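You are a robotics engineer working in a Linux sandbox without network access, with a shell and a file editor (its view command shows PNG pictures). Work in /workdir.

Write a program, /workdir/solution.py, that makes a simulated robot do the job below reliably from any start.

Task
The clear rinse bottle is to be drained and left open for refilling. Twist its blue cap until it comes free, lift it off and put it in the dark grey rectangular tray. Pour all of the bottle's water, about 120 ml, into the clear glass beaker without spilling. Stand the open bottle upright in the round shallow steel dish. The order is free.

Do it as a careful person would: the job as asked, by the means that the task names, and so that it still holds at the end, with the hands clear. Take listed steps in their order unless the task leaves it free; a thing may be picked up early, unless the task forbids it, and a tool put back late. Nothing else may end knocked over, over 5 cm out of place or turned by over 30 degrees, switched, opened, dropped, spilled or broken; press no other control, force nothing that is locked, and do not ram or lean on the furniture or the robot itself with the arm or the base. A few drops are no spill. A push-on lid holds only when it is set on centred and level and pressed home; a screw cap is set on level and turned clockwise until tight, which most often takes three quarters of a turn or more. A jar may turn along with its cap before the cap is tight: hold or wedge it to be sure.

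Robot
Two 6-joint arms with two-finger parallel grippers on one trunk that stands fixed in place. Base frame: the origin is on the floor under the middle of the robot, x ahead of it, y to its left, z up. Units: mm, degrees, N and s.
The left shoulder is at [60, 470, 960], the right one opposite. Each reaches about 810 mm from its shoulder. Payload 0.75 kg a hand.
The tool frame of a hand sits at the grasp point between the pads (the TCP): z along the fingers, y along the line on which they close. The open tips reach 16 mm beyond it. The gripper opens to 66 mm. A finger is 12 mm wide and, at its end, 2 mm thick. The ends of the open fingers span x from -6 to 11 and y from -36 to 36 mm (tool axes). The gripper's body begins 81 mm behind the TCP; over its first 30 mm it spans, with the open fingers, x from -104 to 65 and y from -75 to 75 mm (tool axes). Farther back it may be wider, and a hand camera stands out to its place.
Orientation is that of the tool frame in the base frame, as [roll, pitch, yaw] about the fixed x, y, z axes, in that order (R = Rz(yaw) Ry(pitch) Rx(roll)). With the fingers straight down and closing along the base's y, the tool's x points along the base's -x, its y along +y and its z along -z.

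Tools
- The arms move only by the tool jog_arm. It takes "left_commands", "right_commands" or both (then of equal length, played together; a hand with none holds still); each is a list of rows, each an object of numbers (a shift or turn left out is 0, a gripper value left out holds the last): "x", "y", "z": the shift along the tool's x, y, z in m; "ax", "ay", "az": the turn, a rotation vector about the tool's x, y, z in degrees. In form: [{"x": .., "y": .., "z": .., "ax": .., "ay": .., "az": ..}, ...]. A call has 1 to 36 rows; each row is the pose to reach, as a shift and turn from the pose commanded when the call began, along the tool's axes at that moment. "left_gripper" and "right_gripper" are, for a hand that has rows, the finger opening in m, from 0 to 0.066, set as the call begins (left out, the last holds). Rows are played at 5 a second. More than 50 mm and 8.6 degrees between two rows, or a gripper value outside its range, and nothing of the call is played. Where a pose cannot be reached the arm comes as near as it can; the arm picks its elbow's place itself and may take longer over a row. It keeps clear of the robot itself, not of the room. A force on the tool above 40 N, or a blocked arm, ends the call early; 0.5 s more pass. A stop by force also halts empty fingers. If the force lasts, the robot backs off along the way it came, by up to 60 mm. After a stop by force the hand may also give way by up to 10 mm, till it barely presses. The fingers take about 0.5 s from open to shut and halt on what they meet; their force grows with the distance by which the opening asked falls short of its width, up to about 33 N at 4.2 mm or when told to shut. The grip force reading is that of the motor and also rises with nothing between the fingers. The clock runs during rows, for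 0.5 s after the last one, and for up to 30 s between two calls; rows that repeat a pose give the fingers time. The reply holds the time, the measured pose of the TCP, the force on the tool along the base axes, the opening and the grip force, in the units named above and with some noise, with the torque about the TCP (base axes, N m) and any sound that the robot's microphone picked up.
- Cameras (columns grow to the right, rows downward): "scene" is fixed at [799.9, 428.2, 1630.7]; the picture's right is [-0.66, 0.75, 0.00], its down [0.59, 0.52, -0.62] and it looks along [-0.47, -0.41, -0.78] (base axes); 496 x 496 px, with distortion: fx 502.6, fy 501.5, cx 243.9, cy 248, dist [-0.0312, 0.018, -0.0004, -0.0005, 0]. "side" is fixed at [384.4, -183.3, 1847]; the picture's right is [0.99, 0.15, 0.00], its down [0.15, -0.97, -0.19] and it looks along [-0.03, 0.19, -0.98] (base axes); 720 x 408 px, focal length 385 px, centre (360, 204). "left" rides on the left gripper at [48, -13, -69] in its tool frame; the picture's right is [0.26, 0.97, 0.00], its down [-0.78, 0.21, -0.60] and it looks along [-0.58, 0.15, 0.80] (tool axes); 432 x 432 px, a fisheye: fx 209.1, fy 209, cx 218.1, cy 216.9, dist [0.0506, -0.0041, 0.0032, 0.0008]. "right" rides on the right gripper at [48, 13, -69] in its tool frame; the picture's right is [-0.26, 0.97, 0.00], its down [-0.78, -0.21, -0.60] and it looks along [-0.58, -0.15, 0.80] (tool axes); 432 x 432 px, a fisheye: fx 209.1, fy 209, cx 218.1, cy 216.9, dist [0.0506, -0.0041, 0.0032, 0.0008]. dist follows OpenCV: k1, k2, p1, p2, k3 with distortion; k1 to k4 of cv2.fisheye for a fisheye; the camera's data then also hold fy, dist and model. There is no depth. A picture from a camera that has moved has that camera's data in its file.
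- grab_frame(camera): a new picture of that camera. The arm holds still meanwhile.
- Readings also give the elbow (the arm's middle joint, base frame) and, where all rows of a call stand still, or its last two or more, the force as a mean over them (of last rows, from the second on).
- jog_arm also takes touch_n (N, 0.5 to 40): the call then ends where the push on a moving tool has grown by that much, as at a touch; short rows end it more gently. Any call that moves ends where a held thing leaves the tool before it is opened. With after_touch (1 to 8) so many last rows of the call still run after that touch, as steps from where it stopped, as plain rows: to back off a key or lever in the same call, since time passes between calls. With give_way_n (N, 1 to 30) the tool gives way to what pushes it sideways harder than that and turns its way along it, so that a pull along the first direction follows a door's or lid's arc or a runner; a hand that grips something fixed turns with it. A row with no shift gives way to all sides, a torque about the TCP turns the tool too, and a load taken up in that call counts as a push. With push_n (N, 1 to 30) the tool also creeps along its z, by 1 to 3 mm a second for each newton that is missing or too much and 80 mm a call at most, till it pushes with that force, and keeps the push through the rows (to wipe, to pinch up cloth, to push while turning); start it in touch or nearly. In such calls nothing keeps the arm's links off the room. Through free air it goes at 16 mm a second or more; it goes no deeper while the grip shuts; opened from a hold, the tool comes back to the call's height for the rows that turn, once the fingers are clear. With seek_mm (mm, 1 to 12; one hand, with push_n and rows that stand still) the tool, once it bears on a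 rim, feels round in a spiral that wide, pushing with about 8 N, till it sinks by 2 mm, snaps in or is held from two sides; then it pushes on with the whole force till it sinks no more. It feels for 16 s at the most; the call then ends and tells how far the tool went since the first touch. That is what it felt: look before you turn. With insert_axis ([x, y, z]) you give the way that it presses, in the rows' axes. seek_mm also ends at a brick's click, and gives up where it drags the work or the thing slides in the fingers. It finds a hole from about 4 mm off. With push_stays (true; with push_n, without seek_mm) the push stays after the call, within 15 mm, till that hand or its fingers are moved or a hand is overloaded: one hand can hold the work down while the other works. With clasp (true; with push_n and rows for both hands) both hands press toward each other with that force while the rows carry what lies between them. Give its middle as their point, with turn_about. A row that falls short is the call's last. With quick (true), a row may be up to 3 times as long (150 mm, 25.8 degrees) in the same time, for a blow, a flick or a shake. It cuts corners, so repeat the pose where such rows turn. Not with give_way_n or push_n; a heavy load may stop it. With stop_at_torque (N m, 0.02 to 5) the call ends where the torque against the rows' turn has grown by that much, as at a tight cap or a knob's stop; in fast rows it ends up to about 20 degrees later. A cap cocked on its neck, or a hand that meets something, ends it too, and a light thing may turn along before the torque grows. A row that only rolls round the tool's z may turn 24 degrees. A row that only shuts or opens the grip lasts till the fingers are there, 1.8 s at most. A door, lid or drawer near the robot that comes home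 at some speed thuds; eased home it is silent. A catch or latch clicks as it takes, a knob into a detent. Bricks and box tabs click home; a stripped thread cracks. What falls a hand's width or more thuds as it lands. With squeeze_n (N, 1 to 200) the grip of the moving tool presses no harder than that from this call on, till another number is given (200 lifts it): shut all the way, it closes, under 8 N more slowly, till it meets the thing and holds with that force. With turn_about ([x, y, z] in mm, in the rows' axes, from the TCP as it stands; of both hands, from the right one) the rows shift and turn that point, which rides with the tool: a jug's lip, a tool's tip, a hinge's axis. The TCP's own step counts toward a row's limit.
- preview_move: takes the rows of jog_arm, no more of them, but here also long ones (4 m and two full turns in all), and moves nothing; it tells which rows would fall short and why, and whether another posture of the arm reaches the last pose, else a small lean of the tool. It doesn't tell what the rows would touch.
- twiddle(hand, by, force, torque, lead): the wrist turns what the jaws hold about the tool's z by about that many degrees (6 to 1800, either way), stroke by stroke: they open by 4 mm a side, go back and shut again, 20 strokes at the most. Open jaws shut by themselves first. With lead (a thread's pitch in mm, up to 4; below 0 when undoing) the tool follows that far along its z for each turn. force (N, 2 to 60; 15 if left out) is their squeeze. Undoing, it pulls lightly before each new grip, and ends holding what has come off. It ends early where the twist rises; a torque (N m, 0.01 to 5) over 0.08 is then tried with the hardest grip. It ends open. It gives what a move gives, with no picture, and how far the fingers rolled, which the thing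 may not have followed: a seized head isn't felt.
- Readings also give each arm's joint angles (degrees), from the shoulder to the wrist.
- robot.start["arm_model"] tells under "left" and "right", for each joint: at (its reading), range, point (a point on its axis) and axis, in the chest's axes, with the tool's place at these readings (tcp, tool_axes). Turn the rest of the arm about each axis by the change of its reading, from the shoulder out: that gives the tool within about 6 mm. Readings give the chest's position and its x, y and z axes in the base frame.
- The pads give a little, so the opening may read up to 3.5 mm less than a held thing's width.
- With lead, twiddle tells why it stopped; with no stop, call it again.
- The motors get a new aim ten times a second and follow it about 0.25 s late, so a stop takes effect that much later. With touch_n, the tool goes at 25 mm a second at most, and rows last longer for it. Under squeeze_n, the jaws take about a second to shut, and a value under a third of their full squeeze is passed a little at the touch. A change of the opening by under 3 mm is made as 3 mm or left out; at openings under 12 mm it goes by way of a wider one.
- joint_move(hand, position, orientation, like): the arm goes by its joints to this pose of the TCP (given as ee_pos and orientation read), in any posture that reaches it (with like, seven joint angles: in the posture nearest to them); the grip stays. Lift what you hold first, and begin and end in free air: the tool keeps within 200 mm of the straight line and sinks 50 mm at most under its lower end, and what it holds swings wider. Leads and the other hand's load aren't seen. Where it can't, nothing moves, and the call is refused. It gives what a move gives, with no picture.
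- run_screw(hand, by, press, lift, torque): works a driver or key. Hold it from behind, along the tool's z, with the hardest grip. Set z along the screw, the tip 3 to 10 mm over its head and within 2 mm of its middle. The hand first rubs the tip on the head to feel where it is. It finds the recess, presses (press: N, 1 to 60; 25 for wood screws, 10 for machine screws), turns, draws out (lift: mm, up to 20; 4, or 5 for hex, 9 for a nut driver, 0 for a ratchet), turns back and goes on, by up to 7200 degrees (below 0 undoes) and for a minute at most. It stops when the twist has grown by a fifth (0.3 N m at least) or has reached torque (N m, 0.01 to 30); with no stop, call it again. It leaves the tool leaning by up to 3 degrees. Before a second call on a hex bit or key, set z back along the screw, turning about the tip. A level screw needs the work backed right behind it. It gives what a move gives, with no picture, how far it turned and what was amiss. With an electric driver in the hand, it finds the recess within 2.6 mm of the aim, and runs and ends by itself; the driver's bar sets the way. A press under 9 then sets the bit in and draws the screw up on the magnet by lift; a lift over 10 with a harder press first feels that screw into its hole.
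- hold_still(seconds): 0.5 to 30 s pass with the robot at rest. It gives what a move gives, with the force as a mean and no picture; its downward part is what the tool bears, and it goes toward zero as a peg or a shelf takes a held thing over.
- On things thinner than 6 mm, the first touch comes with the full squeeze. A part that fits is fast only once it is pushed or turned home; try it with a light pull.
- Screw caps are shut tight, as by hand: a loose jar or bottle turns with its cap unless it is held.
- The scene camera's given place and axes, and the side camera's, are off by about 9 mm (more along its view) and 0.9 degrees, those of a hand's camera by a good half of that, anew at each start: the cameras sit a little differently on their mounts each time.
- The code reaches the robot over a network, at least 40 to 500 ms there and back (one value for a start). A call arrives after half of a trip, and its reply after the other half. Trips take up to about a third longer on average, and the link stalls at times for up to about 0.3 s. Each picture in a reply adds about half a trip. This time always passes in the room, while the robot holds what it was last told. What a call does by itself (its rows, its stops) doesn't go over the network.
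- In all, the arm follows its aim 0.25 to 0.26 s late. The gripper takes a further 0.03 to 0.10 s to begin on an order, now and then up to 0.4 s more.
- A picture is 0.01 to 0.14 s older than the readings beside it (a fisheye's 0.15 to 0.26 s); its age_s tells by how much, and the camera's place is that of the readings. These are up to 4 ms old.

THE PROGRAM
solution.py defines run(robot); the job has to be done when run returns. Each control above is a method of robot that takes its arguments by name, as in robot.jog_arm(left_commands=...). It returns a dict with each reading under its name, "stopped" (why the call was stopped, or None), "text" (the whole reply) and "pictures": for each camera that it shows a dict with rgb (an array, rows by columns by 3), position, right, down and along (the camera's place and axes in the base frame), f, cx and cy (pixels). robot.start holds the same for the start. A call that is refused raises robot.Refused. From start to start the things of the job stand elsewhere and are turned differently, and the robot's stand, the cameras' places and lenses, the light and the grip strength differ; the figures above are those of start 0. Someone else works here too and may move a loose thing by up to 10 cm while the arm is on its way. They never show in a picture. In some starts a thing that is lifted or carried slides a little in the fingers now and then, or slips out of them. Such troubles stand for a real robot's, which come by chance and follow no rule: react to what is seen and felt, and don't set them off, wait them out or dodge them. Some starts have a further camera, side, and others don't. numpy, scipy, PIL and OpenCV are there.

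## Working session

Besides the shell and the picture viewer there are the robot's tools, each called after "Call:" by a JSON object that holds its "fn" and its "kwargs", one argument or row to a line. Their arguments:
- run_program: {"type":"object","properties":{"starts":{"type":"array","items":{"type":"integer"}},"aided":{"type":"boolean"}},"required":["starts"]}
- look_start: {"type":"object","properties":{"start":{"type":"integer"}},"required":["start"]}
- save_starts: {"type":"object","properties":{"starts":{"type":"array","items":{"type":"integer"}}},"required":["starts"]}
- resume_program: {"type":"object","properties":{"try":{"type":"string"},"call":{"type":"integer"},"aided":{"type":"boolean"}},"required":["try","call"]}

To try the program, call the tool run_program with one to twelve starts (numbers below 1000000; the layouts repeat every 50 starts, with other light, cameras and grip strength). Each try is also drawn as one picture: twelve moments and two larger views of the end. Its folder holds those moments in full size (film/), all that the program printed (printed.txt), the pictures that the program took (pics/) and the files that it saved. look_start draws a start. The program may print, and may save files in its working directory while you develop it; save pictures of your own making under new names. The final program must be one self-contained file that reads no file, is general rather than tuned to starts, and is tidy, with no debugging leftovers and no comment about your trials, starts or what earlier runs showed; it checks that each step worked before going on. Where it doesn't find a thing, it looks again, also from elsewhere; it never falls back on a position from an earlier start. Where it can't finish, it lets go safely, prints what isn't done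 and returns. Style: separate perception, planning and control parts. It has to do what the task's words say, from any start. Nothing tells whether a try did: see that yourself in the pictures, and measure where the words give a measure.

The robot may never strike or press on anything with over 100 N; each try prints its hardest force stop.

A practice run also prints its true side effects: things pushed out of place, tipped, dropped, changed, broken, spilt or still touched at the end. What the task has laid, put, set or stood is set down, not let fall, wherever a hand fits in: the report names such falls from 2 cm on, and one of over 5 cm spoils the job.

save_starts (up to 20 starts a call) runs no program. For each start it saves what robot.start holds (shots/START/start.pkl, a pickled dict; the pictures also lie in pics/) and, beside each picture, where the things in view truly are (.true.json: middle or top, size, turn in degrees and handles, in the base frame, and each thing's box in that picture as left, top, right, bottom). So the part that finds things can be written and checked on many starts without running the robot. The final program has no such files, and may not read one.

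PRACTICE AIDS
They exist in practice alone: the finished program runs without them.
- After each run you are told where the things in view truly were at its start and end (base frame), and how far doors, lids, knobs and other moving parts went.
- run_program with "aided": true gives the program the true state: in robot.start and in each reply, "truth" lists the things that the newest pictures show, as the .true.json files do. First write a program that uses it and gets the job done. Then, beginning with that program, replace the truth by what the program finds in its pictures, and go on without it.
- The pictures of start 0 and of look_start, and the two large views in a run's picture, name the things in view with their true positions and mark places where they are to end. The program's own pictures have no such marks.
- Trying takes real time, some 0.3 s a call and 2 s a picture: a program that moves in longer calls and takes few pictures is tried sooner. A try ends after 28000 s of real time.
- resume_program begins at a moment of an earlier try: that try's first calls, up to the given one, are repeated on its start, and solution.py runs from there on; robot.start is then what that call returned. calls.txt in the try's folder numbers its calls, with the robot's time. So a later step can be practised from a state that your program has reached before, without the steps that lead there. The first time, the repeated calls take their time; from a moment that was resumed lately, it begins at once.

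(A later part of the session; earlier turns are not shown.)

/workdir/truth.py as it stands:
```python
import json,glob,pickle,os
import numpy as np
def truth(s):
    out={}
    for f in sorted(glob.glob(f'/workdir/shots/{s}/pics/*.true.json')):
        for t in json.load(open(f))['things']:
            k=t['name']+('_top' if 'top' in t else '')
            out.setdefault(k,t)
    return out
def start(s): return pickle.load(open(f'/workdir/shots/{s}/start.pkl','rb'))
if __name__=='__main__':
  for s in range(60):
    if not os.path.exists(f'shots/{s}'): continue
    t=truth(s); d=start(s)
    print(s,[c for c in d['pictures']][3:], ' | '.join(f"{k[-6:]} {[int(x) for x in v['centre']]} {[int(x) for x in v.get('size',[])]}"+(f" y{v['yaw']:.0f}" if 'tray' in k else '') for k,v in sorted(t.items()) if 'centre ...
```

```bash
cd /workdir && mkdir -p view && cat > montage.py <<'EOF'
import sys,cv2,numpy as np
from truth import *
def mont(ims,cols,name,size=None):
    if size: ims=[cv2.resize(i,size,interpolation=cv2.INTER_AREA if i.shape[1]>size[0] else cv2.INTER_CUBIC) for i in ims]
    H=max(i.shape[0] for i in ims); W=max(i.shape[1] for i in ims)
    rows=(len(ims)+cols-1)//cols
    M=np.zeros((rows*H,cols*W,3),np.uint8)
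    for k,i in enumerate(ims):
        M[k//cols*H:k//cols*H+i.shape[0],k%cols*W:k%cols*W+i.shape[1]]=i
    cv2.imwrite(name,M[:,:,::-1])
if __name__=='__main__':
    cam=sys.argv[1]; a=int(sys.argv[2]); b=int(sys.argv[3]); cols=int(sys.argv[4])
    ims=[]
    for s in range(a,b):
        im=start(s)['pictures'][cam]['rgb'].copy()
        cv2.putText(im,str(s),(5,20),0,0.7,(255,0,0),2)
        ims.append(im)
    mont(ims,cols,f'view/{cam}_{a}.png')
EOF
python3 montage.py scene 0 12 4; python3 montage.py side 0 9 3;python3 montage.py left 0 12 4; python3 -c "
from truth import *
for s in range(60):
    d=start(s); p=d['pictures']
    print(s, d['left_ee_pos'], d['right_ee_pos'], d['chest position'], 'scene',p['scene']['position'],p['scene']['rgb'].shape[:2],p['scene']['f'],'side',p['side']['position'],p['side']['f'], p['left']['f'], p['left']['rgb'].shape[:2])
"
```

```text
0 [302.0, 185.4, 1133.5] [275.9, -89.6, 1080.4] [0.1, -0.0, 960.1] scene [ 799.9  428.2 1630.7] (496, 496) 502.6 side [ 384.4 -183.3 1847. ] 385.2 209.1 (432, 432)
1 [260.5, 127.9, 1080.9] [282.2, -66.1, 1080.4] [0.1, 0.0, 960.0] scene [1677.  -286.2 1899.8] (496, 496) 645.0 side [ 565.2 -145.8 1868.2] 504.4 209.1 (432, 432)
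2 [270.2, 105.2, 1080.7] [304.8, -180.3, 1081.8] [0.0, 0.0, 959.9] scene [ 757.3 -704.5 1501. ] (496, 496) 450.7 side [ 838.7 -106.2 2158.4] 560.5 209.1 (432, 432)
3 [265.0, 118.3, 1081.6] [273.4, -96.5, 1081.1] [0.0, 0.2, 959.7] scene [ 423.8 -731.1 1555.9] (496, 496) 466.3 side [ 434.4 -105.4 1866. ] 448.9 209.1 (432, 432)
4 [305.7, 179.5, 1081.9] [274.5, -94.0, 1080.2] [0.1, 0.1, 959.9] scene [ 918.1 -556.2 1417.5] (496, 496) 494.5 side [ 547.5  172.8 1785.2] 434.8 209.1 (432, 432)
5 [283.2, 64.5, 1081.0] [306.4, -178.4, 1104.8] [-0.0, 0.0, 960.1] scene [ 451.6 -812.8 1502.3] (496, 496) 437.3 side [ 768.4   29.4 2135.8] 560.5 209.1 (432, 432)
6 [275.6, 91.2, 1080.1] [264.2, -120.2, 1081.6] [0.0, -0.1, 960.1] scene [ 469.1  682.9 1447.6] (496, 496) 534.6 side [ 548.9 -329.5 1833. ] 439.0 209.1 (432, 432)
7 [294.4, 750.1, 1068.2] [279.3, -78.6, 1080.6] [0.1, 0.0, 960.0] scene [ 393.1 -408.3 1829.2] (496, 496) 363.5 side [ 492.7  205.1 2009.8] 560.5 209.1 (432, 432)
8 [278.5, 82.4, 1080.7] [306.9, -176.8, 1120.8] [0.1, -0.1, 960.0] scene [ 858.8 -693.1 1530.6] (496, 496) 464.4 side [ 411.1 -310.9 1882.9] 353.5 209.1 (432, 432)
9 [347.1, 234.4, 1081.3] [280.4, -74.4, 1079.9] [0.0, 0.0, 959.9] scene [ 680.3  469.7 1724.1] (496, 496) 473.5 side [ 561.9 -119.1 1879.5] 416.5 209.1 (432, 432)
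10 [277.6, 84.8, 1080.5] [265.7, -116.7, 1081.8] [0.1, -0.1, 960.0] scene [ 991.3  361.3 1428.1] (496, 496) 441.5 side [ 541.6 -349.7 1816.1] 409.5 209.1 (432, 432)
11 [277.0, 87.9, 1081.4] [263.9, -119.4, 1080.7] [-0.0, 0.1, 960.1] scene [ 807.1 -218.3 1680.5] (496, 496) 466.7 side [-106.2 -445.  2128.1] 560.5 209.1 (432, 432)
12 [294.9, 196.9, 1124.0] [277.9, -83.6, 1108.9] [-0.1, 0.1, 960.0] scene [ 526.  -752.5 1444.7] (496, 496) 449.8 side [ 615.8   43.7 1858.1] 560.5 209.1 (432, 432)
13 [265.8, 117.6, 1081.6] [273.3, -97.1, 1080.4] [0.0, -0.1, 960.0] scene [ 723.8 -923.8 1786.6] (496, 496) 645.0 side [ 566.5  227.1 2154.9] 560.5 209.1 (432, 432)
14 [271.3, 102.1, 1081.1] [310.0, -172.3, 1081.9] [-0.0, -0.2, 960.0] scene [1056.4 -386.9 1421.8] (496, 496) 482.1 side [ 606.8  225.6 1817. ] 491.5 209.1 (432, 432)
15 [367.5, 293.3, 1081.5] [288.4, -33.0, 1079.5] [0.0, 0.0, 959.9] scene [-433.9  746.4 1748.5] (496, 496) 645.0 side [ 625.5  -79.8 1833.7] 471.3 209.1 (432, 432)
16 [270.9, 104.3, 1103.1] [267.7, -113.3, 1081.1] [-0.0, -0.1, 960.0] scene [ 401.4 -740.3 1478.9] (496, 496) 465.2 side [ 561.9   24.4 1800.2] 560.5 209.1 (432, 432)
17 [262.0, 124.8, 1081.4] [302.0, -185.3, 1082.2] [0.1, -0.0, 960.1] scene [1123.1 -303.8 1519. ] (496, 496) 447.5 side [ 733.8 -204.7 2229.5] 560.5 209.1 (432, 432)
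18 [285.6, 51.1, 1080.4] [380.6, -313.1, 1105.4] [-0.0, 0.1, 960.0] scene [ 844.7  347.4 1992.9] (496, 496) 591.0 side [ 659.8 -376.6 1807. ] 403.9 209.1 (432, 432)
19 [295.4, 195.8, 1139.5] [276.0, -89.1, 1081.1] [0.1, 0.1, 960.1] scene [ 947.2 -462.7 1520.2] (496, 496) 461.0 side [ 629.1  168.2 1830.7] 511.3 209.1 (432, 432)
20 [307.5, 177.0, 1113.8] [286.5, -44.5, 1080.3] [-0.0, 0.0, 960.0] scene [ 354.1 -756.2 1515.3] (496, 496) 436.4 side [ 601.1  151.1 1813.6] 536.3 209.1 (432, 432)
21 [259.6, 130.0, 1111.0] [261.1, -126.6, 1129.4] [-0.1, -0.1, 960.0] scene [ 997.6   25.  1598.1] (496, 496) 395.6 side [ 586.   -66.8 2229.9] 560.5 209.1 (432, 432)
22 [313.0, 166.8, 1081.9] [282.3, -66.8, 1080.1] [-0.0, -0.0, 960.0] scene [ 596.3 -675.2 1417.3] (496, 496) 454.7 side [ 586.7  -54.4 1859.4] 433.7 209.1 (432, 432)
23 [280.9, 74.1, 1081.0] [306.4, -178.7, 1081.9] [0.1, -0.1, 960.0] scene [ 887.2  163.9 1666.2] (496, 496) 415.2 side [ 352.   -90.2 1902.8] 560.5 209.1 (432, 432)
24 [343.4, 240.2, 1081.6] [287.8, -35.6, 1079.7] [-0.0, -0.0, 960.0] scene [1365.8 -108.3 1660.8] (496, 496) 613.9 side [ 659.9  124.7 1818.5] 560.5 209.1 (432, 432)
25 [275.0, 93.1, 1104.1] [260.5, -127.6, 1081.4] [0.0, -0.0, 959.9] scene [ 976.9 -469.9 1457.7] (496, 496) 477.7 side [ 329.2  -70.9 1912.7] 336.0 209.1 (432, 432)
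26 [270.4, 105.5, 1081.1] [265.2, -117.7, 1118.5] [-0.1, 0.1, 960.0] scene [ 897.2 -601.9 1445.1] (496, 496) 505.2 side [ 494.8  -22.7 1868. ] 560.5 209.1 (432, 432)
27 [341.1, 241.9, 1081.9] [300.5, -470.0, 1157.8] [0.1, -0.1, 960.0] scene [ 884.6 -207.2 1661.2] (496, 496) 335.3 side [ -57.6 -112.1 1849.6] 560.5 209.1 (432, 432)
28 [274.8, 93.5, 1118.4] [311.7, -168.8, 1081.3] [0.0, 0.0, 960.2] scene [-358.1 -666.2 1448.2] (496, 496) 424.4 side [ 535.8 -241.8 2247.7] 531.2 209.1 (432, 432)
29 [313.2, 734.1, 1097.7] [269.6, -107.1, 1115.7] [0.0, -0.1, 959.9] scene [ 233.8  975.  1645.8] (496, 496) 645.0 side [ 777.    60.9 1971.4] 533.8 209.1 (432, 432)
30 [361.6, 270.7, 1081.6] [275.5, -91.2, 1080.8] [-0.1, 0.0, 959.9] scene [1238.5 -592.2 1715.1] (496, 496) 645.0 side [ 762.    64.5 2177.8] 560.5 209.1 (432, 432)
31 [312.4, 168.2, 1108.3] [284.9, -55.1, 1079.9] [0.0, 0.0, 960.0] scene [ 627.9  411.1 1674.3] (496, 496) 497.5 side [ 393.6 -517.8 2132.6] 521.0 209.1 (432, 432)
32 [266.2, 115.9, 1081.1] [276.7, -85.8, 1080.2] [0.1, -0.0, 960.0] scene [ 383.2  727.7 1437.8] (496, 496) 495.2 side [ 348.5  -22.7 1922.4] 560.5 209.1 (432, 432)
33 [269.7, 106.6, 1080.5] [266.8, -113.3, 1081.8] [-0.1, 0.1, 959.9] scene [ 731.2 -915.4 1684.4] (496, 496) 645.0 side [ -38.1 -163.8 1771.6] 560.5 209.1 (432, 432)
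34 [264.9, 119.1, 1081.2] [265.2, -117.7, 1114.5] [-0.1, -0.1, 959.9] scene [ 393.8 -791.5 1534.7] (496, 496) 467.0 side [ 345.5  -46.7 1848.4] 560.5 209.1 (432, 432)
35 [311.7, 168.9, 1081.6] [281.8, -67.5, 1080.2] [-0.1, -0.2, 960.0] scene [1234.5 -205.9 1760.3] (496, 496) 645.0 side [ 505.8  307.6 1764.1] 473.1 209.1 (432, 432)
36 [354.0, 286.4, 1081.3] [288.3, -33.7, 1079.7] [0.0, 0.2, 960.0] scene [1041.8  512.7 1513.2] (496, 496) 444.4 side [ 525.7  293.  1914.6] 419.1 209.1 (432, 432)
37 [268.5, 110.4, 1081.6] [272.8, -98.4, 1080.8] [-0.1, -0.0, 960.1] scene [ 932.  -566.6 1455.1] (496, 496) 519.5 side [ 570.7  137.7 1826.7] 522.2 209.1 (432, 432)
38 [273.0, 98.4, 1080.5] [268.7, -108.7, 1080.6] [0.0, 0.1, 959.8] scene [ 713.   484.9 1642.7] (496, 496) 487.5 side [ 506.2 -352.9 1877.9] 355.7 209.1 (432, 432)
39 [264.0, 120.2, 1123.4] [272.7, -99.5, 1080.9] [0.1, -0.0, 960.2] scene [ 512.5 -810.9 1533.2] (496, 496) 413.3 side [ 437.6 -166.1 1932.8] 354.5 209.1 (432, 432)
40 [340.8, 243.4, 1081.7] [284.9, -56.6, 1080.0] [0.0, -0.1, 960.0] scene [ 917.9 -462.4 1516. ] (496, 496) 419.9 side [ 562.1  213.7 1860.2] 437.4 209.1 (432, 432)
41 [313.6, 166.0, 1081.3] [281.6, -71.3, 1079.8] [0.1, -0.0, 960.0] scene [ 929.3 -344.9 1633.9] (496, 496) 435.7 side [ 275.1   89.8 1919.5] 529.6 209.1 (432, 432)
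42 [314.8, 163.8, 1103.5] [283.0, -61.8, 1080.4] [-0.1, 0.1, 959.9] scene [ 290.  -681.4 1485. ] (496, 496) 511.0 side [ 430.9   68.2 1834.2] 560.5 209.1 (432, 432)
43 [284.9, 211.2, 1122.1] [283.3, -61.6, 1080.6] [0.1, 0.0, 960.0] scene [1178.  -795.5 1638.4] (496, 496) 645.0 side [ 554.5  -31.2 1916.3] 560.5 209.1 (432, 432)
44 [305.0, 179.8, 1081.3] [282.2, -67.2, 1080.0] [-0.1, 0.0, 960.1] scene [ 703.1 -694.2 1504.2] (496, 496) 457.7 side [ 564.9 -230.7 1852.7] 523.4 209.1 (432, 432)
45 [270.8, 105.4, 1081.3] [275.5, -90.8, 1080.5] [0.1, -0.0, 960.1] scene [ 824.2 -356.1 1591.1] (496, 496) 521.9 side [ 436.6   62.6 1821.4] 553.0 209.1 (432, 432)
46 [260.6, 128.3, 1081.4] [314.0, -164.1, 1081.4] [-0.0, 0.1, 960.2] scene [ 857.9 -856.2 1766.8] (496, 496) 624.8 side [ -80.3  -89.1 1817.1] 560.5 209.1 (432, 432)
47 [274.2, 225.1, 1143.7] [278.5, -83.2, 1112.9] [-0.0, 0.0, 960.1] scene [ 667.2 -724.6 1509.7] (496, 496) 452.6 side [ 226.2 -211.5 1889.8] 371.7 209.1 (432, 432)
48 [295.5, 196.1, 1102.2] [279.8, -75.7, 1080.4] [0.0, -0.1, 959.9] scene [1267.  -427.5 1605.1] (496, 496) 635.2 side [ 592.8 -163.8 1789.9] 515.8 209.1 (432, 432)
49 [262.0, 124.5, 1081.5] [283.6, -60.9, 1079.6] [0.1, -0.2, 960.0] scene [ 358.2 -672.7 1469.9] (496, 496) 515.2 side [ 542.9  113.8 1767.8] 560.5 209.1 (432, 432)
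50 [303.8, 182.1, 1081.1] [284.1, -58.5, 1079.7] [0.0, 0.2, 959.9] scene [1374.2 -337.  1646.7] (496, 496) 645.0 side [ 584.5  278.9 1793.4] 454.2 209.1 (432, 432)
51 [341.0, 242.4, 1081.6] [272.7, -99.3, 1081.1] [-0.0, -0.2, 960.0] scene [1016.4 -270.3 1521.1] (496, 496) 415.2 side [  63.3   62.  1884.4] 560.5 209.1 (432, 432)
52 [274.3, 93.9, 1080.9] [266.6, -114.0, 1081.7] [0.1, 0.1, 960.0] scene [  146.7 -1038.8  1772. ] (496, 496) 645.0 side [ 559.   -40.6 1883.4] 560.5 209.1 (432, 432)
53 [308.2, 174.8, 1082.0] [272.2, -100.6, 1081.3] [-0.1, -0.3, 960.0] scene [ 682.3 -744.7 1420.3] (496, 496) 469.1 side [ 597.7    8.1 1828.8] 560.5 209.1 (432, 432)
54 [267.8, 111.9, 1081.0] [275.2, -92.0, 1080.2] [-0.1, -0.1, 960.0] scene [1340.8 -262.8 1650.7] (496, 496) 644.2 side [ 541.4   75.8 1810.3] 491.0 209.1 (432, 432)
55 [277.3, 85.6, 1081.1] [312.5, -167.9, 1131.1] [-0.2, 0.1, 959.9] scene [ 1203.2 -1034.3  1992.3] (496, 496) 645.0 side [ 476.4 -200.  1859. ] 370.5 209.1 (432, 432)
56 [276.1, 89.8, 1080.5] [304.3, -181.6, 1081.9] [-0.0, 0.0, 960.2] scene [ 704.1 -530.6 1684.9] (496, 496) 468.4 side [ 235.2  164.5 2216.1] 556.1 209.1 (432, 432)
57 [304.1, 182.4, 1081.1] [280.9, -72.3, 1080.5] [0.2, 0.2, 960.0] scene [ 780.9  367.7 1636.4] (496, 496) 501.5 side [ 345.9  202.7 2177.6] 560.5 209.1 (432, 432)
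58 [352.9, 687.1, 1068.0] [261.8, -124.4, 1081.7] [0.1, -0.1, 960.0] scene [ 745.6  946.9 1553.8] (496, 496) 533.2 side [ 293.8  129.1 2086.9] 481.2 209.1 (432, 432)
59 [305.2, 180.6, 1081.3] [275.1, -92.4, 1080.1] [-0.0, -0.1, 960.1] scene [ 752.4 -247.6 1761.4] (496, 496) 406.1 side [ 353.6  156.8 2276.5] 448.2 209.1 (432, 432)
```

View /workdir/view/scene_0.png

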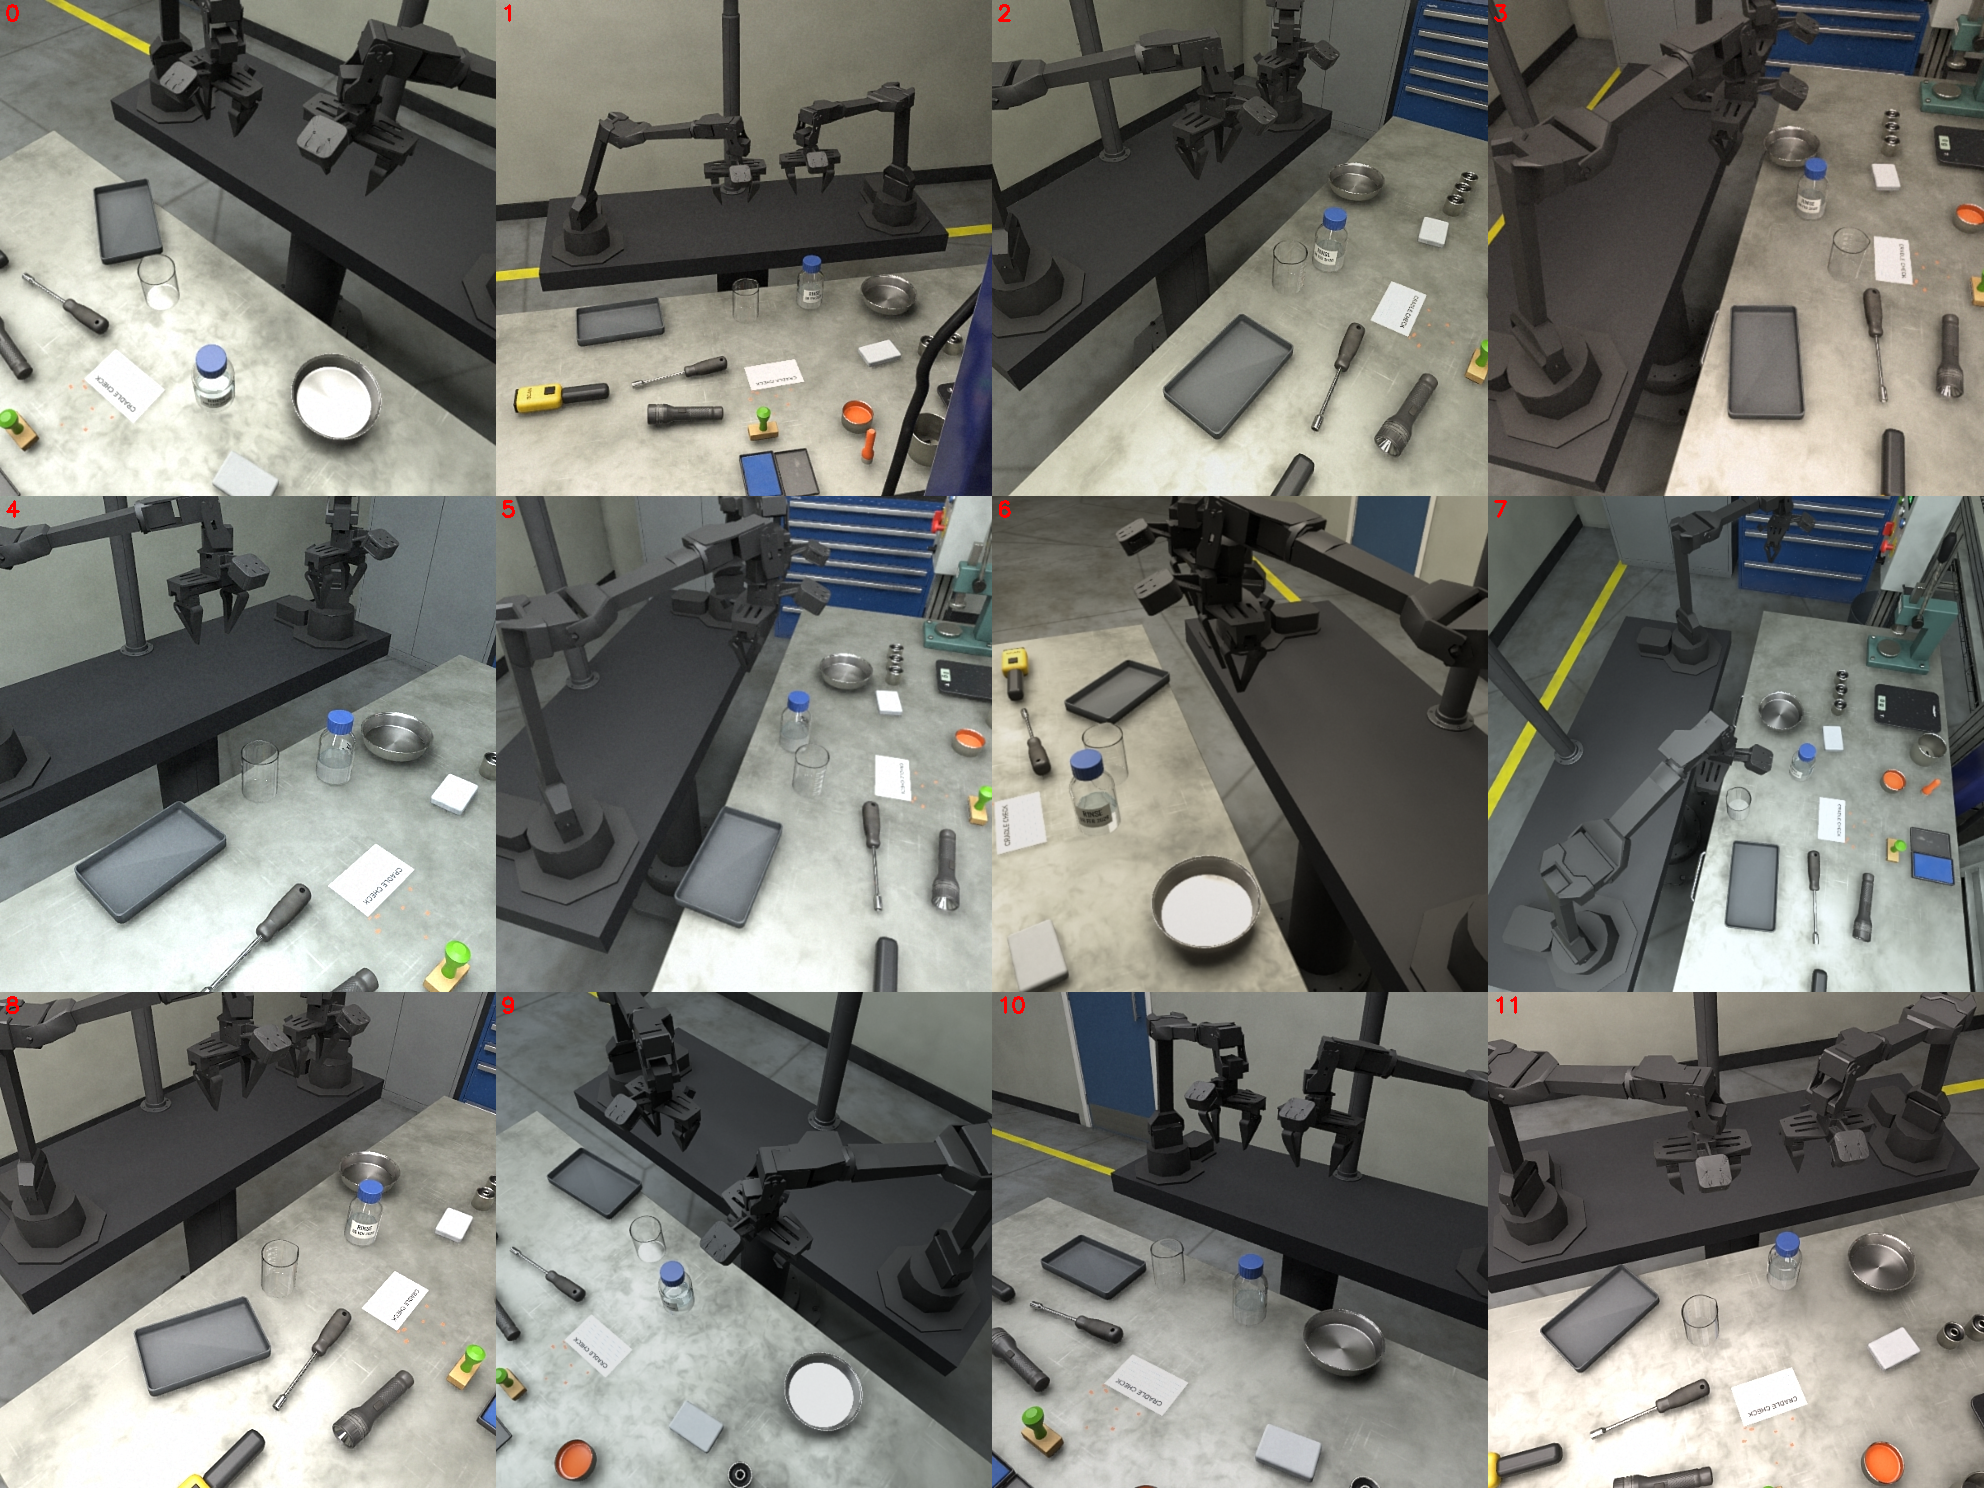

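View /workdir/view/side_0.png

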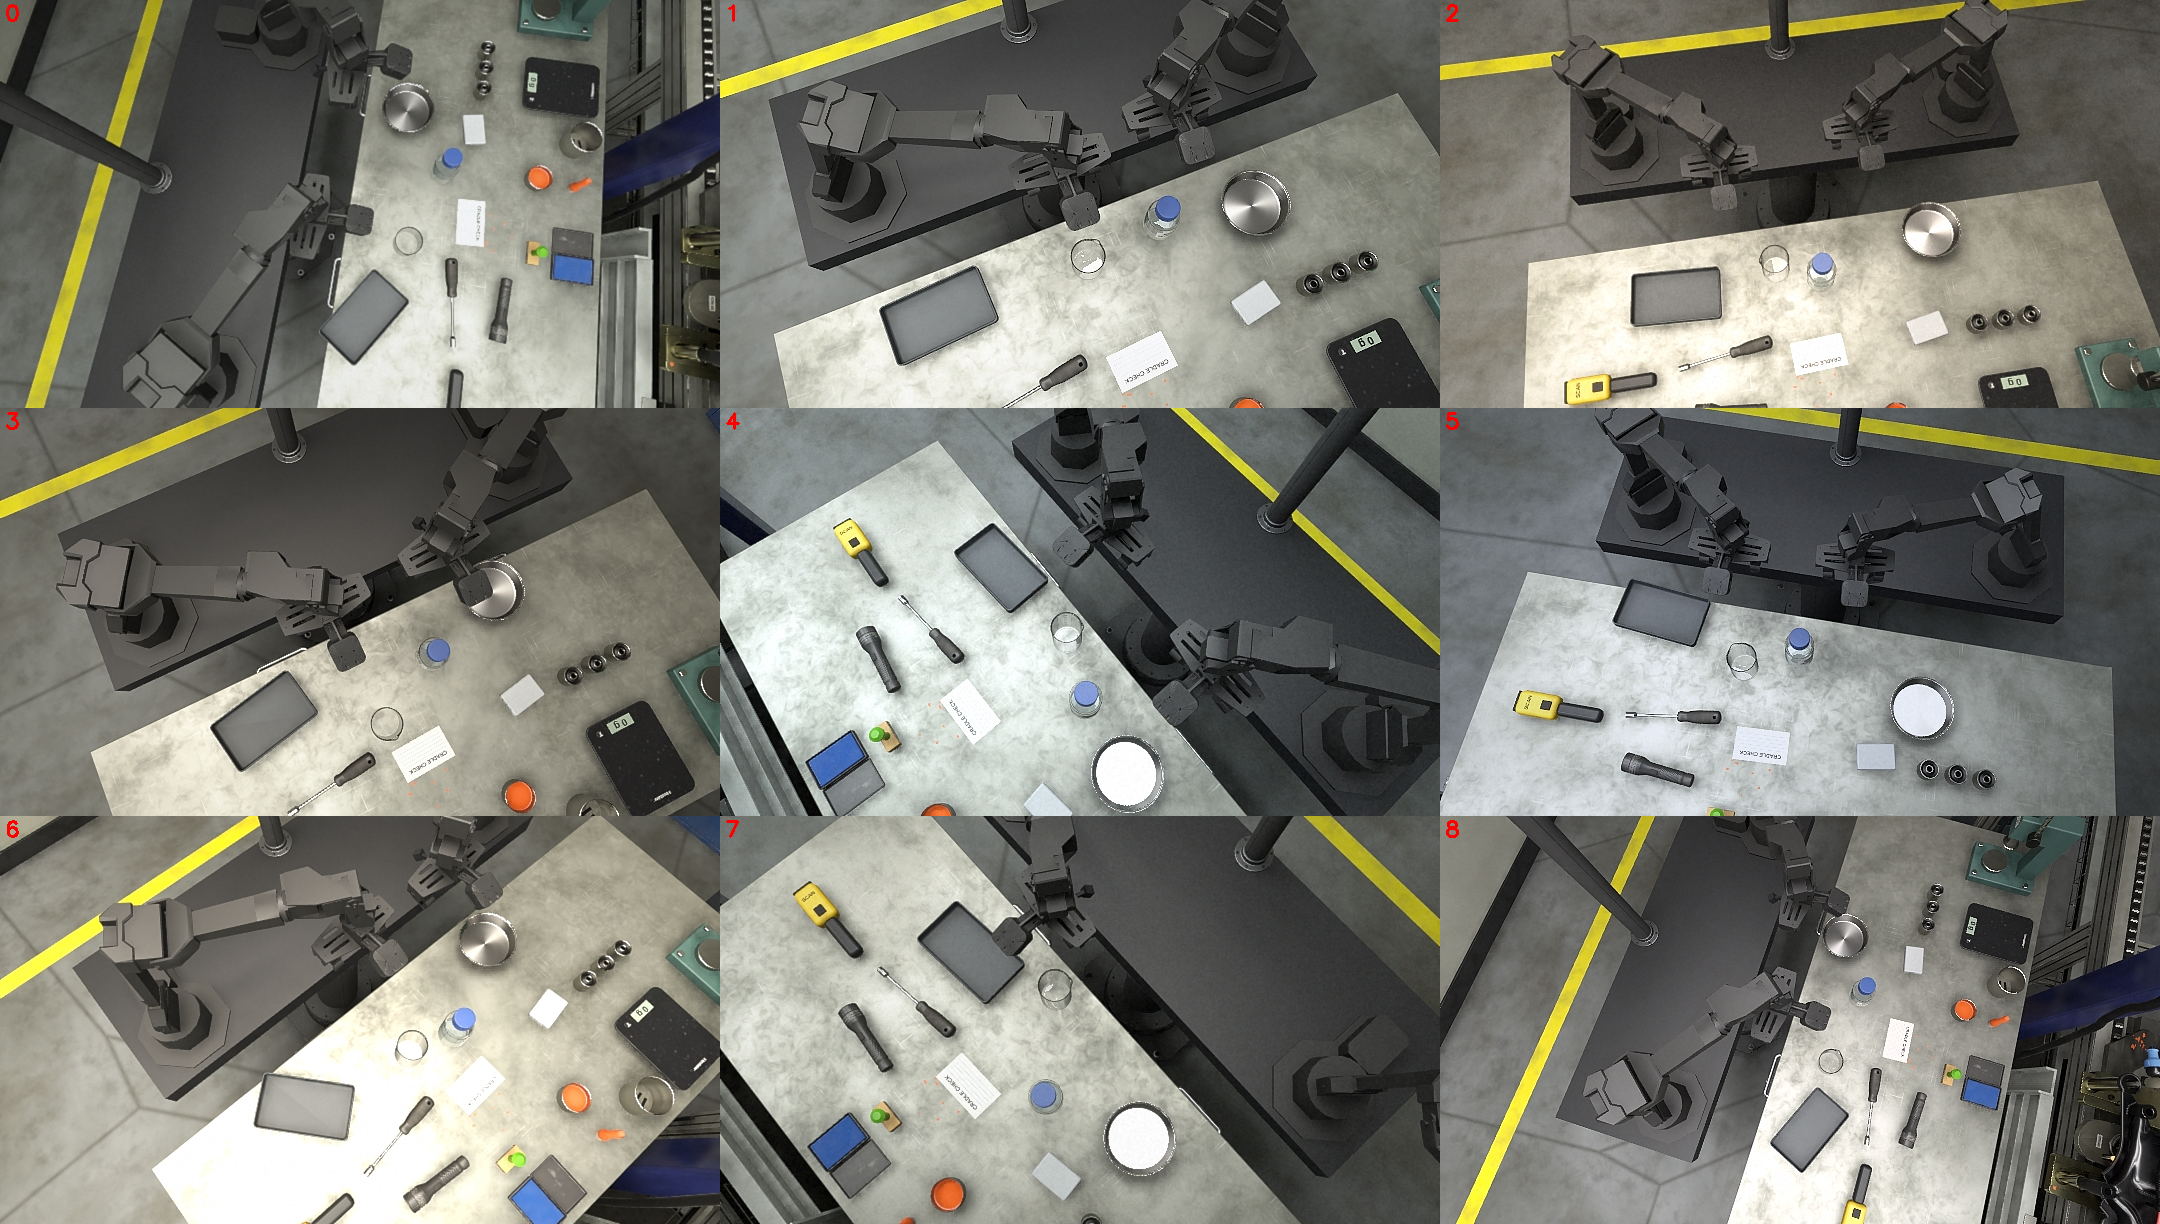

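```bash
cd /workdir && cat > crops.py <<'EOF'
import sys,json,cv2,numpy as np
from truth import *
from montage import mont
name=sys.argv[1]; cam=sys.argv[2]; ss=[int(x) for x in sys.argv[3].split(',')]
ims=[]
for s in ss:
    im=start(s)['pictures'][cam]['rgb']
    T=[t for t in json.load(open(f'shots/{s}/pics/000_{cam}.true.json'))['things'] if t['name']==name and 'box' in t]
    if not T: continue
    l,t,r,b=T[0]['box']; cx=(l+r)/2; cy=(t+b)/2; h=max(r-l,b-t)*0.75
    M=np.array([[2*h/400,0,cx-h],[0,2*h/400,cy-h]])
    c=cv2.warpAffine(im,M,(400,400),flags=cv2.INTER_CUBIC|cv2.WARP_INVERSE_MAP)
    cv2.putText(c,str(s),(5,20),0,0.7,(255,0,0),2); ims.append(c)
mont(ims,4,'view/crop.png')
EOF
python3 crops.py "lab bottle" scene 1,2,4,6,8,10,14,22,26,32,37,48
```

```text
(no output)
```

View /workdir/view/crop.png

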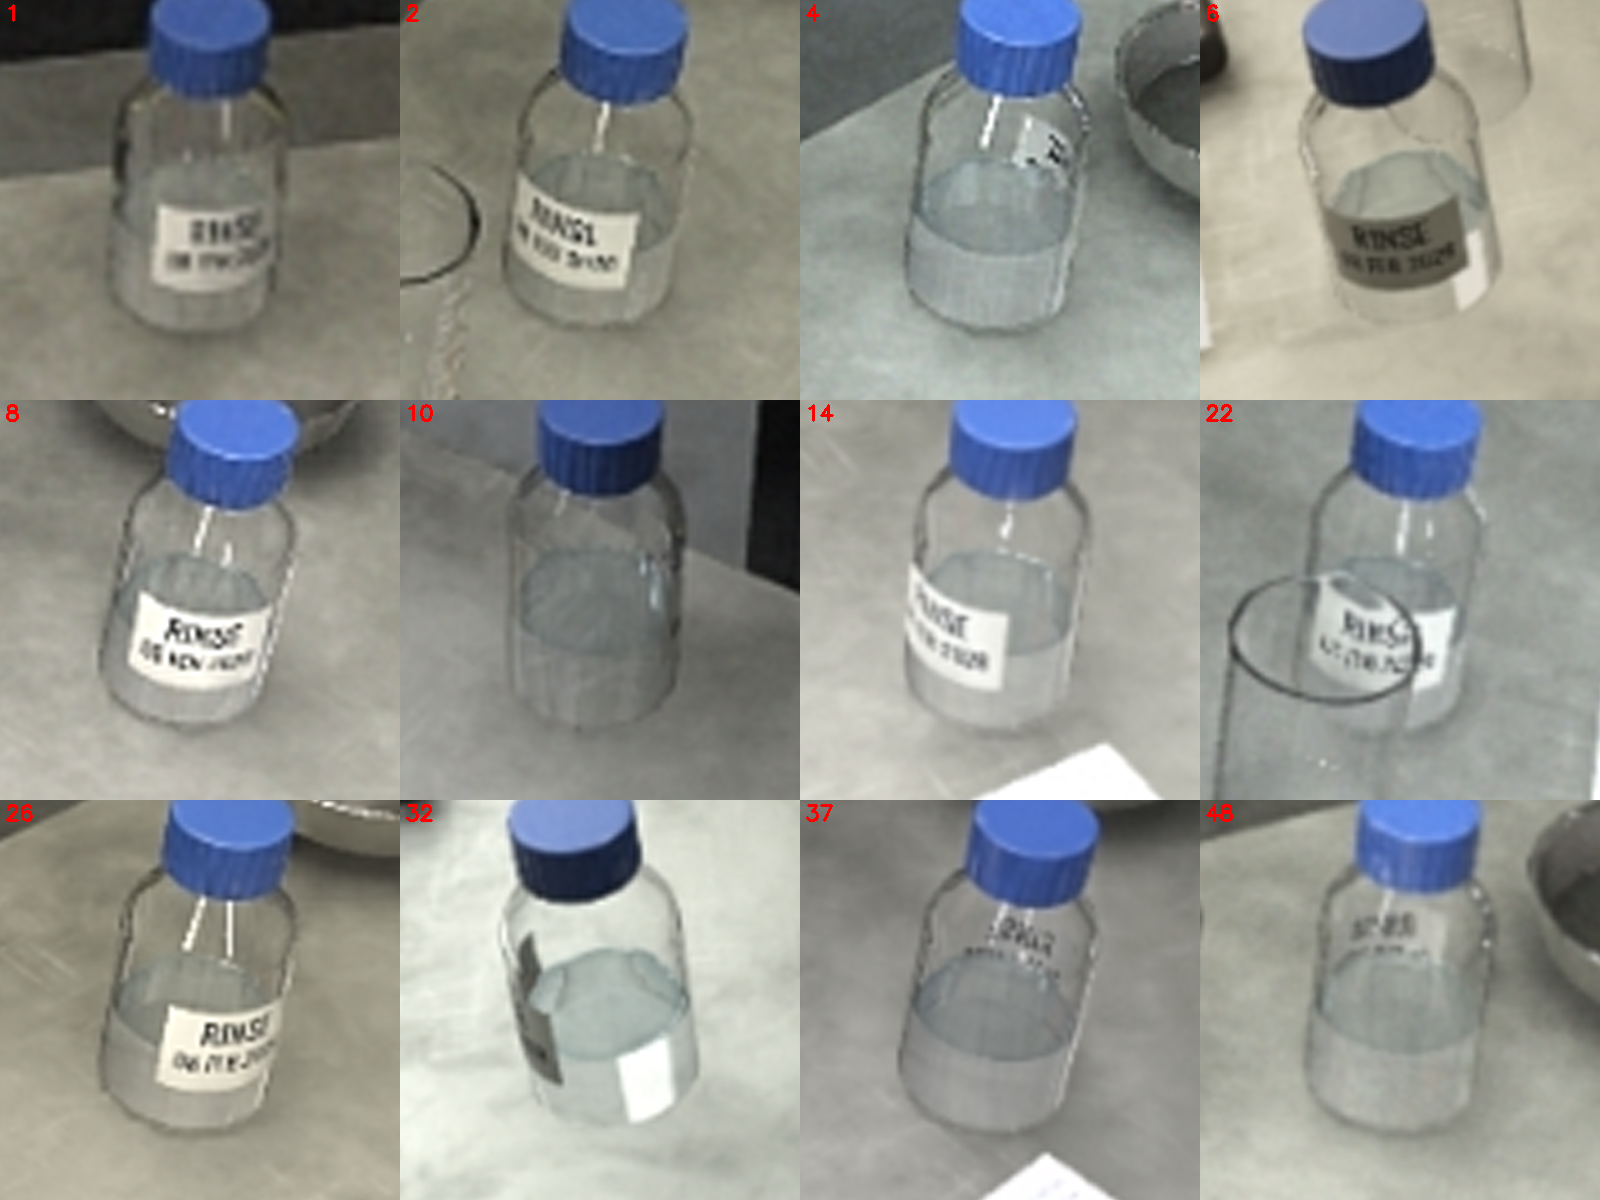

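```bash
cd /workdir && mkdir -p dev && cat > dev/kin.py <<'EOF'
import numpy as np
from scipy.spatial.transform import Rotation

UP = np.array([0.0, 0.0, 1.0])


def unit(v):
    v = np.asarray(v, float)
    return v / np.linalg.norm(v)


def turn(axis, degrees):
    return Rotation.from_rotvec(unit(axis) * np.radians(degrees)).as_matrix()


def rotvec(R):
    return Rotation.from_matrix(R).as_rotvec(degrees=True)


def from_rpy(rpy):
    return Rotation.from_euler("xyz", rpy, degrees=True).as_matrix()


def to_rpy(R):
    return Rotation.from_matrix(R).as_euler("xyz", degrees=True)


def tool_axes(heading, dip, roll=0.0):
    """Fingers along `heading`, `dip` below level, closing level; x points down (roll 0)."""
    level = np.array([[0.0, 0.0, 1.0], [0.0, 1.0, 0.0], [-1.0, 0.0, 0.0]])
    return turn(UP, heading) @ turn([0, 1, 0], dip) @ level @ turn(UP, roll)


def wrap(a):
    return (a + 180.0) % 360.0 - 180.0


class ArmModel:
    def __init__(self, model, chest):
        self.range = np.array(model["range"], float)
        at = np.array(model["at"], float)
        points = np.array(model["point"], float) + chest
        axes = np.array(model["axis"], float)
        tcp = np.array(model["tcp"], float) + chest
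        tool = np.array(model["tool_axes"], float).T
        self.live = [i for i in range(len(at)) if np.linalg.norm(axes[i]) > 0.5]
        for i in self.live:
            R = turn(axes[i], -at[i])
            points[i + 1:] = (points[i + 1:] - points[i]) @ R.T + points[i]
            axes[i + 1:] = axes[i + 1:] @ R.T
            tcp = R @ (tcp - points[i]) + points[i]
            tool = R @ tool
        self.points, self.axes, self.tcp, self.tool = points, axes, tcp, tool
EOF
python3 -c "
import sys; sys.path.insert(0,'dev')
from kin import *
from truth import *
np.set_printoptions(precision=3,suppress=True)
d=start(0)
for h in ('left','right'):
    m=ArmModel(d['arm_model'][h],np.array(d['chest position']))
    print(m.points,m.axes,m.tcp,m.tool,sep='\n')
print(tool_axes(0,90))
"
```

```text
[[  60.1    470.     912.1  ]
 [  60.1    470.     960.1  ]
 [  60.1    470.     960.1  ]
 [ 119.62   469.993 1260.141]
 [ 119.705  469.976 1460.146]
 [ 119.66   470.005 1560.206]
 [ 119.719  470.067 1665.017]]
[[ 0.  0. -1.]
 [ 0.  1.  0.]
 [ 0.  0.  0.]
 [ 0.  1. -0.]
 [-0. -0. -1.]
 [ 0.  1. -0.]
 [-0. -0. -1.]]
[ 119.714  470.045 1760.025]
[[ 1.     0.001 -0.001]
 [-0.001  1.     0.   ]
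 [ 0.001 -0.     1.   ]]
[[  60.1   -470.     912.   ]
 [  60.1   -470.     960.1  ]
 [  60.1   -470.     960.1  ]
 [ 119.619 -470.007 1260.108]
 [ 119.582 -470.003 1460.129]
 [ 119.651 -469.982 1560.056]
 [ 119.564 -469.996 1664.764]]
[[ 0.  0.  1.]
 [-0.  1.  0.]
 [ 0.  0.  0.]
 [-0.  1.  0.]
 [-0. -0.  1.]
 [ 0.  1. -0.]
 [ 0.  0.  1.]]
[ 119.478 -470.026 1759.772]
[[ 1.    -0.001 -0.001]
 [ 0.001  1.     0.   ]
 [ 0.001 -0.     1.   ]]
[[-1.  0.  0.]
 [ 0.  1.  0.]
 [-0.  0. -1.]]
```

```bash
cd /workdir && cat >> dev/kin.py <<'EOF'
        self.shoulder = points[1]
        self.upper = points[3] - points[1]
        self.fore = np.linalg.norm(points[5] - points[3])
        self.hand = np.linalg.norm(tcp - points[5])
        self.sign = np.sign(axes[:, 2])

    def forward(self, q):
        """Elbow, wrist centre, TCP and tool axes at joint readings q."""
        s = self.sign
        R = turn(UP, s[0] * q[0]) @ turn([0, 1, 0], q[1])
        elbow = self.shoulder + R @ self.upper
        R = R @ turn([0, 1, 0], q[3])
        wrist = elbow + R[:, 2] * self.fore
        R = R @ turn(UP, s[4] * q[4]) @ turn([0, 1, 0], q[5]) @ turn(UP, s[6] * q[6])
        return elbow, wrist, wrist + R[:, 2] * self.hand, R

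    def inverse(self, p, R):
        """Both wrist postures (elbow up) that give the pose, joint limits aside."""
        s = self.sign
        w = p - R[:, 2] * self.hand - self.shoulder
        yaw = np.degrees(np.arctan2(w[1], w[0]))
        out, dist = np.hypot(w[0], w[1]), np.linalg.norm(w)
        a, b = np.linalg.norm(self.upper), self.fore
        if not abs(a - b) < dist < a + b:
            return []
        bend = np.degrees(np.arccos((dist ** 2 - a ** 2 - b ** 2) / (2 * a * b)))
        lift = np.degrees(np.arccos((dist ** 2 + a ** 2 - b ** 2) / (2 * a * dist)))
        crank = np.degrees(np.arctan2(self.upper[0], self.upper[2]))
        q1 = np.degrees(np.arctan2(out, w[2])) - lift - crank
        q3 = bend + crank
        W = (turn(UP, yaw) @ turn([0, 1, 0], q1 + q3)).T @ R
        q5 = np.degrees(np.arccos(np.clip(W[2, 2], -1, 1)))
        q4 = np.degrees(np.arctan2(W[1, 2], W[0, 2]))
        q6 = np.degrees(np.arctan2(W[2, 1], -W[2, 0]))
        return [np.array([s[0] * yaw, q1, 0, q3, s[4] * wrap(q4 + k), g * q5, s[6] * wrap(q6 + k)])
                for g, k in ((1, 0), (-1, 180))]
EOF
python3 -c "
import sys; sys.path.insert(0,'dev')
from kin import *
from truth import *
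np.set_printoptions(precision=1,suppress=True)
d=start(1)
M={}
for h in ('left','right'):
    m=M[h]=ArmModel(d['arm_model'][h],np.array(d['chest position']))
    print(m.inverse(np.array(d[h+'_ee_pos']),from_rpy(d[h+'_orientation']))[0],d[h+'_joint angles'], m.forward(d[h+'_joint angles'])[2],d[h+'_ee_pos'])
for b in ([358,122],[330,0],[400,-30],[565,152],[507,-30],[300,130]):
  m=M['left']
  hd=np.degrees(np.arctan2(b[1]-470,b[0]-60))
  for dip in (0,15,30,45,90):
    print(b,round(hd),dip,m.inverse(np.array([*b,895.]),tool_axes(hd,dip)))
"
```

```text
[59.6  8.   0.  75.9  0.  96.8 59.5] [59.6, 8.0, 0.0, 75.8, 0.0, 96.9, 59.5] [ 260.8  128.  1081.5] [260.5, 127.9, 1080.9]
[ 61.2  22.7   0.   54.5  -0.  103.4  61.2] [61.2, 22.8, 0.0, 54.3, 0.0, 103.6, 61.1] [ 282.3  -65.9 1080.8] [282.2, -66.1, 1080.4]
[358, 122] -49 0 [array([  49.4,   30.1,    0. ,  139.1, -180. ,   79.2,  180. ]), array([ 49.4,  30.1,   0. , 139.1,   0. , -79.2,  -0. ])]
[358, 122] -49 15 [array([  49.4,   18.8,    0. ,  139.3, -180. ,   53. ,  180. ]), array([ 49.4,  18.8,   0. , 139.3,   0. , -53. ,  -0. ])]
[358, 122] -49 30 [array([  49.4,   11.1,    0. ,  134.6, -180. ,   25.8,  180. ]), array([ 49.4,  11.1,   0. , 134.6,   0. , -25.8,  -0. ])]
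[358, 122] -49 45 [array([ 49.4,   8.7,   0. , 126.2,  -2.9,   0.2,   2.9]), array([  49.4,    8.7,    0. ,  126.2,  177.1,   -0.2, -177.1])]
[358, 122] -49 90 [array([49.4, 24.8,  0. , 87.2, -0. , 68. ,  0. ]), array([  49.4,   24.8,    0. ,   87.2,  180. ,  -68. , -180. ])]
[330, 0] -60 0 [array([  60.1,   35.4,    0. ,  121. , -180. ,   66.4,  180. ]), array([ 60.1,  35.4,   0. , 121. ,   0. , -66.4,  -0. ])]
[330, 0] -60 15 [array([  60.1,   26.9,    0. ,  120.8, -180. ,   42.8,  180. ]), array([ 60.1,  26.9,   0. , 120.8,   0. , -42.8,  -0. ])]
[330, 0] -60 30 [array([  60.1,   21.8,    0. ,  115.8, -180. ,   17.6,  180. ]), array([ 60.1,  21.8,   0. , 115.8,   0. , -17.6,  -0. ])]
[330, 0] -60 45 [array([ 60.1,  20.9,   0. , 106.6,  -0.1,   7.5,   0.1]), array([  60.1,   20.9,    0. ,  106.6,  179.9,   -7.5, -179.9])]
[330, 0] -60 90 [array([60.1, 42.2,  0. , 56.8, -0. , 80.9,  0. ]), array([  60.1,   42.2,    0. ,   56.8,  180. ,  -80.9, -180. ])]
[400, -30] -56 0 [array([  55.8,   41.1,    0. ,  106. , -180. ,   57.1,  180. ]), array([ 55.8,  41.1,   0. , 106. ,   0. , -57.1,  -0. ])]
[400, -30] -56 15 [array([  55.8,   34. ,    0. ,  105.6, -180. ,   34.6,  180. ]), array([ 55.8,  34. ,   0. , 105.6,   0. , -34.6,  -0. ])]
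[400, -30] -56 30 [array([  55.8,   30.3,    0. ,  100. , -179.9,   10.3,  180. ]), array([ 55.8,  30.3,   0. , 100. ,   0.1, -10.3,  -0. ])]
[400, -30] -56 45 [array([55.8, 30.7,  0. , 89.6, -0. , 14.7,  0. ]), array([  55.8,   30.7,    0. ,   89.6,  180. ,  -14.7, -180. ])]
[400, -30] -56 90 []
[565, 152] -32 0 [array([  32.2,   40.3,    0. ,  108. , -180. ,   58.3,  180. ]), array([ 32.2,  40.3,   0. , 108. ,   0. , -58.3,  -0. ])]
[565, 152] -32 15 [array([  32.2,   33.1,    0. ,  107.6, -180. ,   35.7,  180. ]), array([ 32.2,  33.1,   0. , 107.6,   0. , -35.7,  -0. ])]
[565, 152] -32 30 [array([  32.2,   29.2,    0. ,  102.1, -180. ,   11.3,  180. ]), array([ 32.2,  29.2,   0. , 102.1,   0. , -11.3,  -0. ])]
[565, 152] -32 45 [array([32.2, 29.4,  0. , 91.9, -0. , 13.7,  0. ]), array([  32.2,   29.4,    0. ,   91.9,  180. ,  -13.7, -180. ])]
[565, 152] -32 90 []
[507, -30] -48 0 [array([  48.2,   48.8,    0. ,   87.9, -180. ,   46.6,  180. ]), array([ 48.2,  48.8,   0. ,  87.9,   0. , -46.6,  -0. ])]
[507, -30] -48 15 [array([  48.2,   42.9,    0. ,   87.1, -180. ,   25. ,  180. ]), array([ 48.2,  42.9,   0. ,  87.1,   0. , -25. ,  -0. ])]
[507, -30] -48 30 [array([  48.2,   40.6,    0. ,   80.4, -179.5,    0.9,  179.6]), array([48.2, 40.6,  0. , 80.4,  0.5, -0.9, -0.4])]
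[507, -30] -48 45 [array([48.2, 42.9,  0. , 67.3, -0. , 24.9,  0. ]), array([  48.2,   42.9,    0. ,   67.3,  180. ,  -24.9, -180. ])]
[507, -30] -48 90 []
[300, 130] -55 0 [array([  54.8,   28.8,    0. ,  147.5, -180. ,   86.2,  180. ]), array([ 54.8,  28.8,   0. , 147.5,   0. , -86.2,  -0. ])]
[300, 130] -55 15 [array([  54.8,   15.2,    0. ,  147.9, -180. ,   58.2,  180. ]), array([ 54.8,  15.2,   0. , 147.9,   0. , -58.2,  -0. ])]
[300, 130] -55 30 [array([  54.8,    5.8,    0. ,  143.4, -180. ,   29.2,  180. ]), array([ 54.8,   5.8,   0. , 143.4,   0. , -29.2,  -0. ])]
[300, 130] -55 45 [array([  54.8,    2.4,    0. ,  135.1, -179.7,    2.5,  179.7]), array([ 54.8,   2.4,   0. , 135.1,   0.3,  -2.5,  -0.3])]
[300, 130] -55 90 [array([54.8, 17.6,  0. , 98.8, -0. , 63.6,  0. ]), array([  54.8,   17.6,    0. ,   98.8,  180. ,  -63.6, -180. ])]
```

```bash
cd /workdir && python3 -c "
from truth import *
from montage import mont
ims=[start(s)['pictures'][c]['rgb'] for s,c in ((1,'left'),(1,'right'),(4,'left'),(4,'right'))]
mont(ims,2,'view/a.png',(648,648))"
```

```text
(no output)
```

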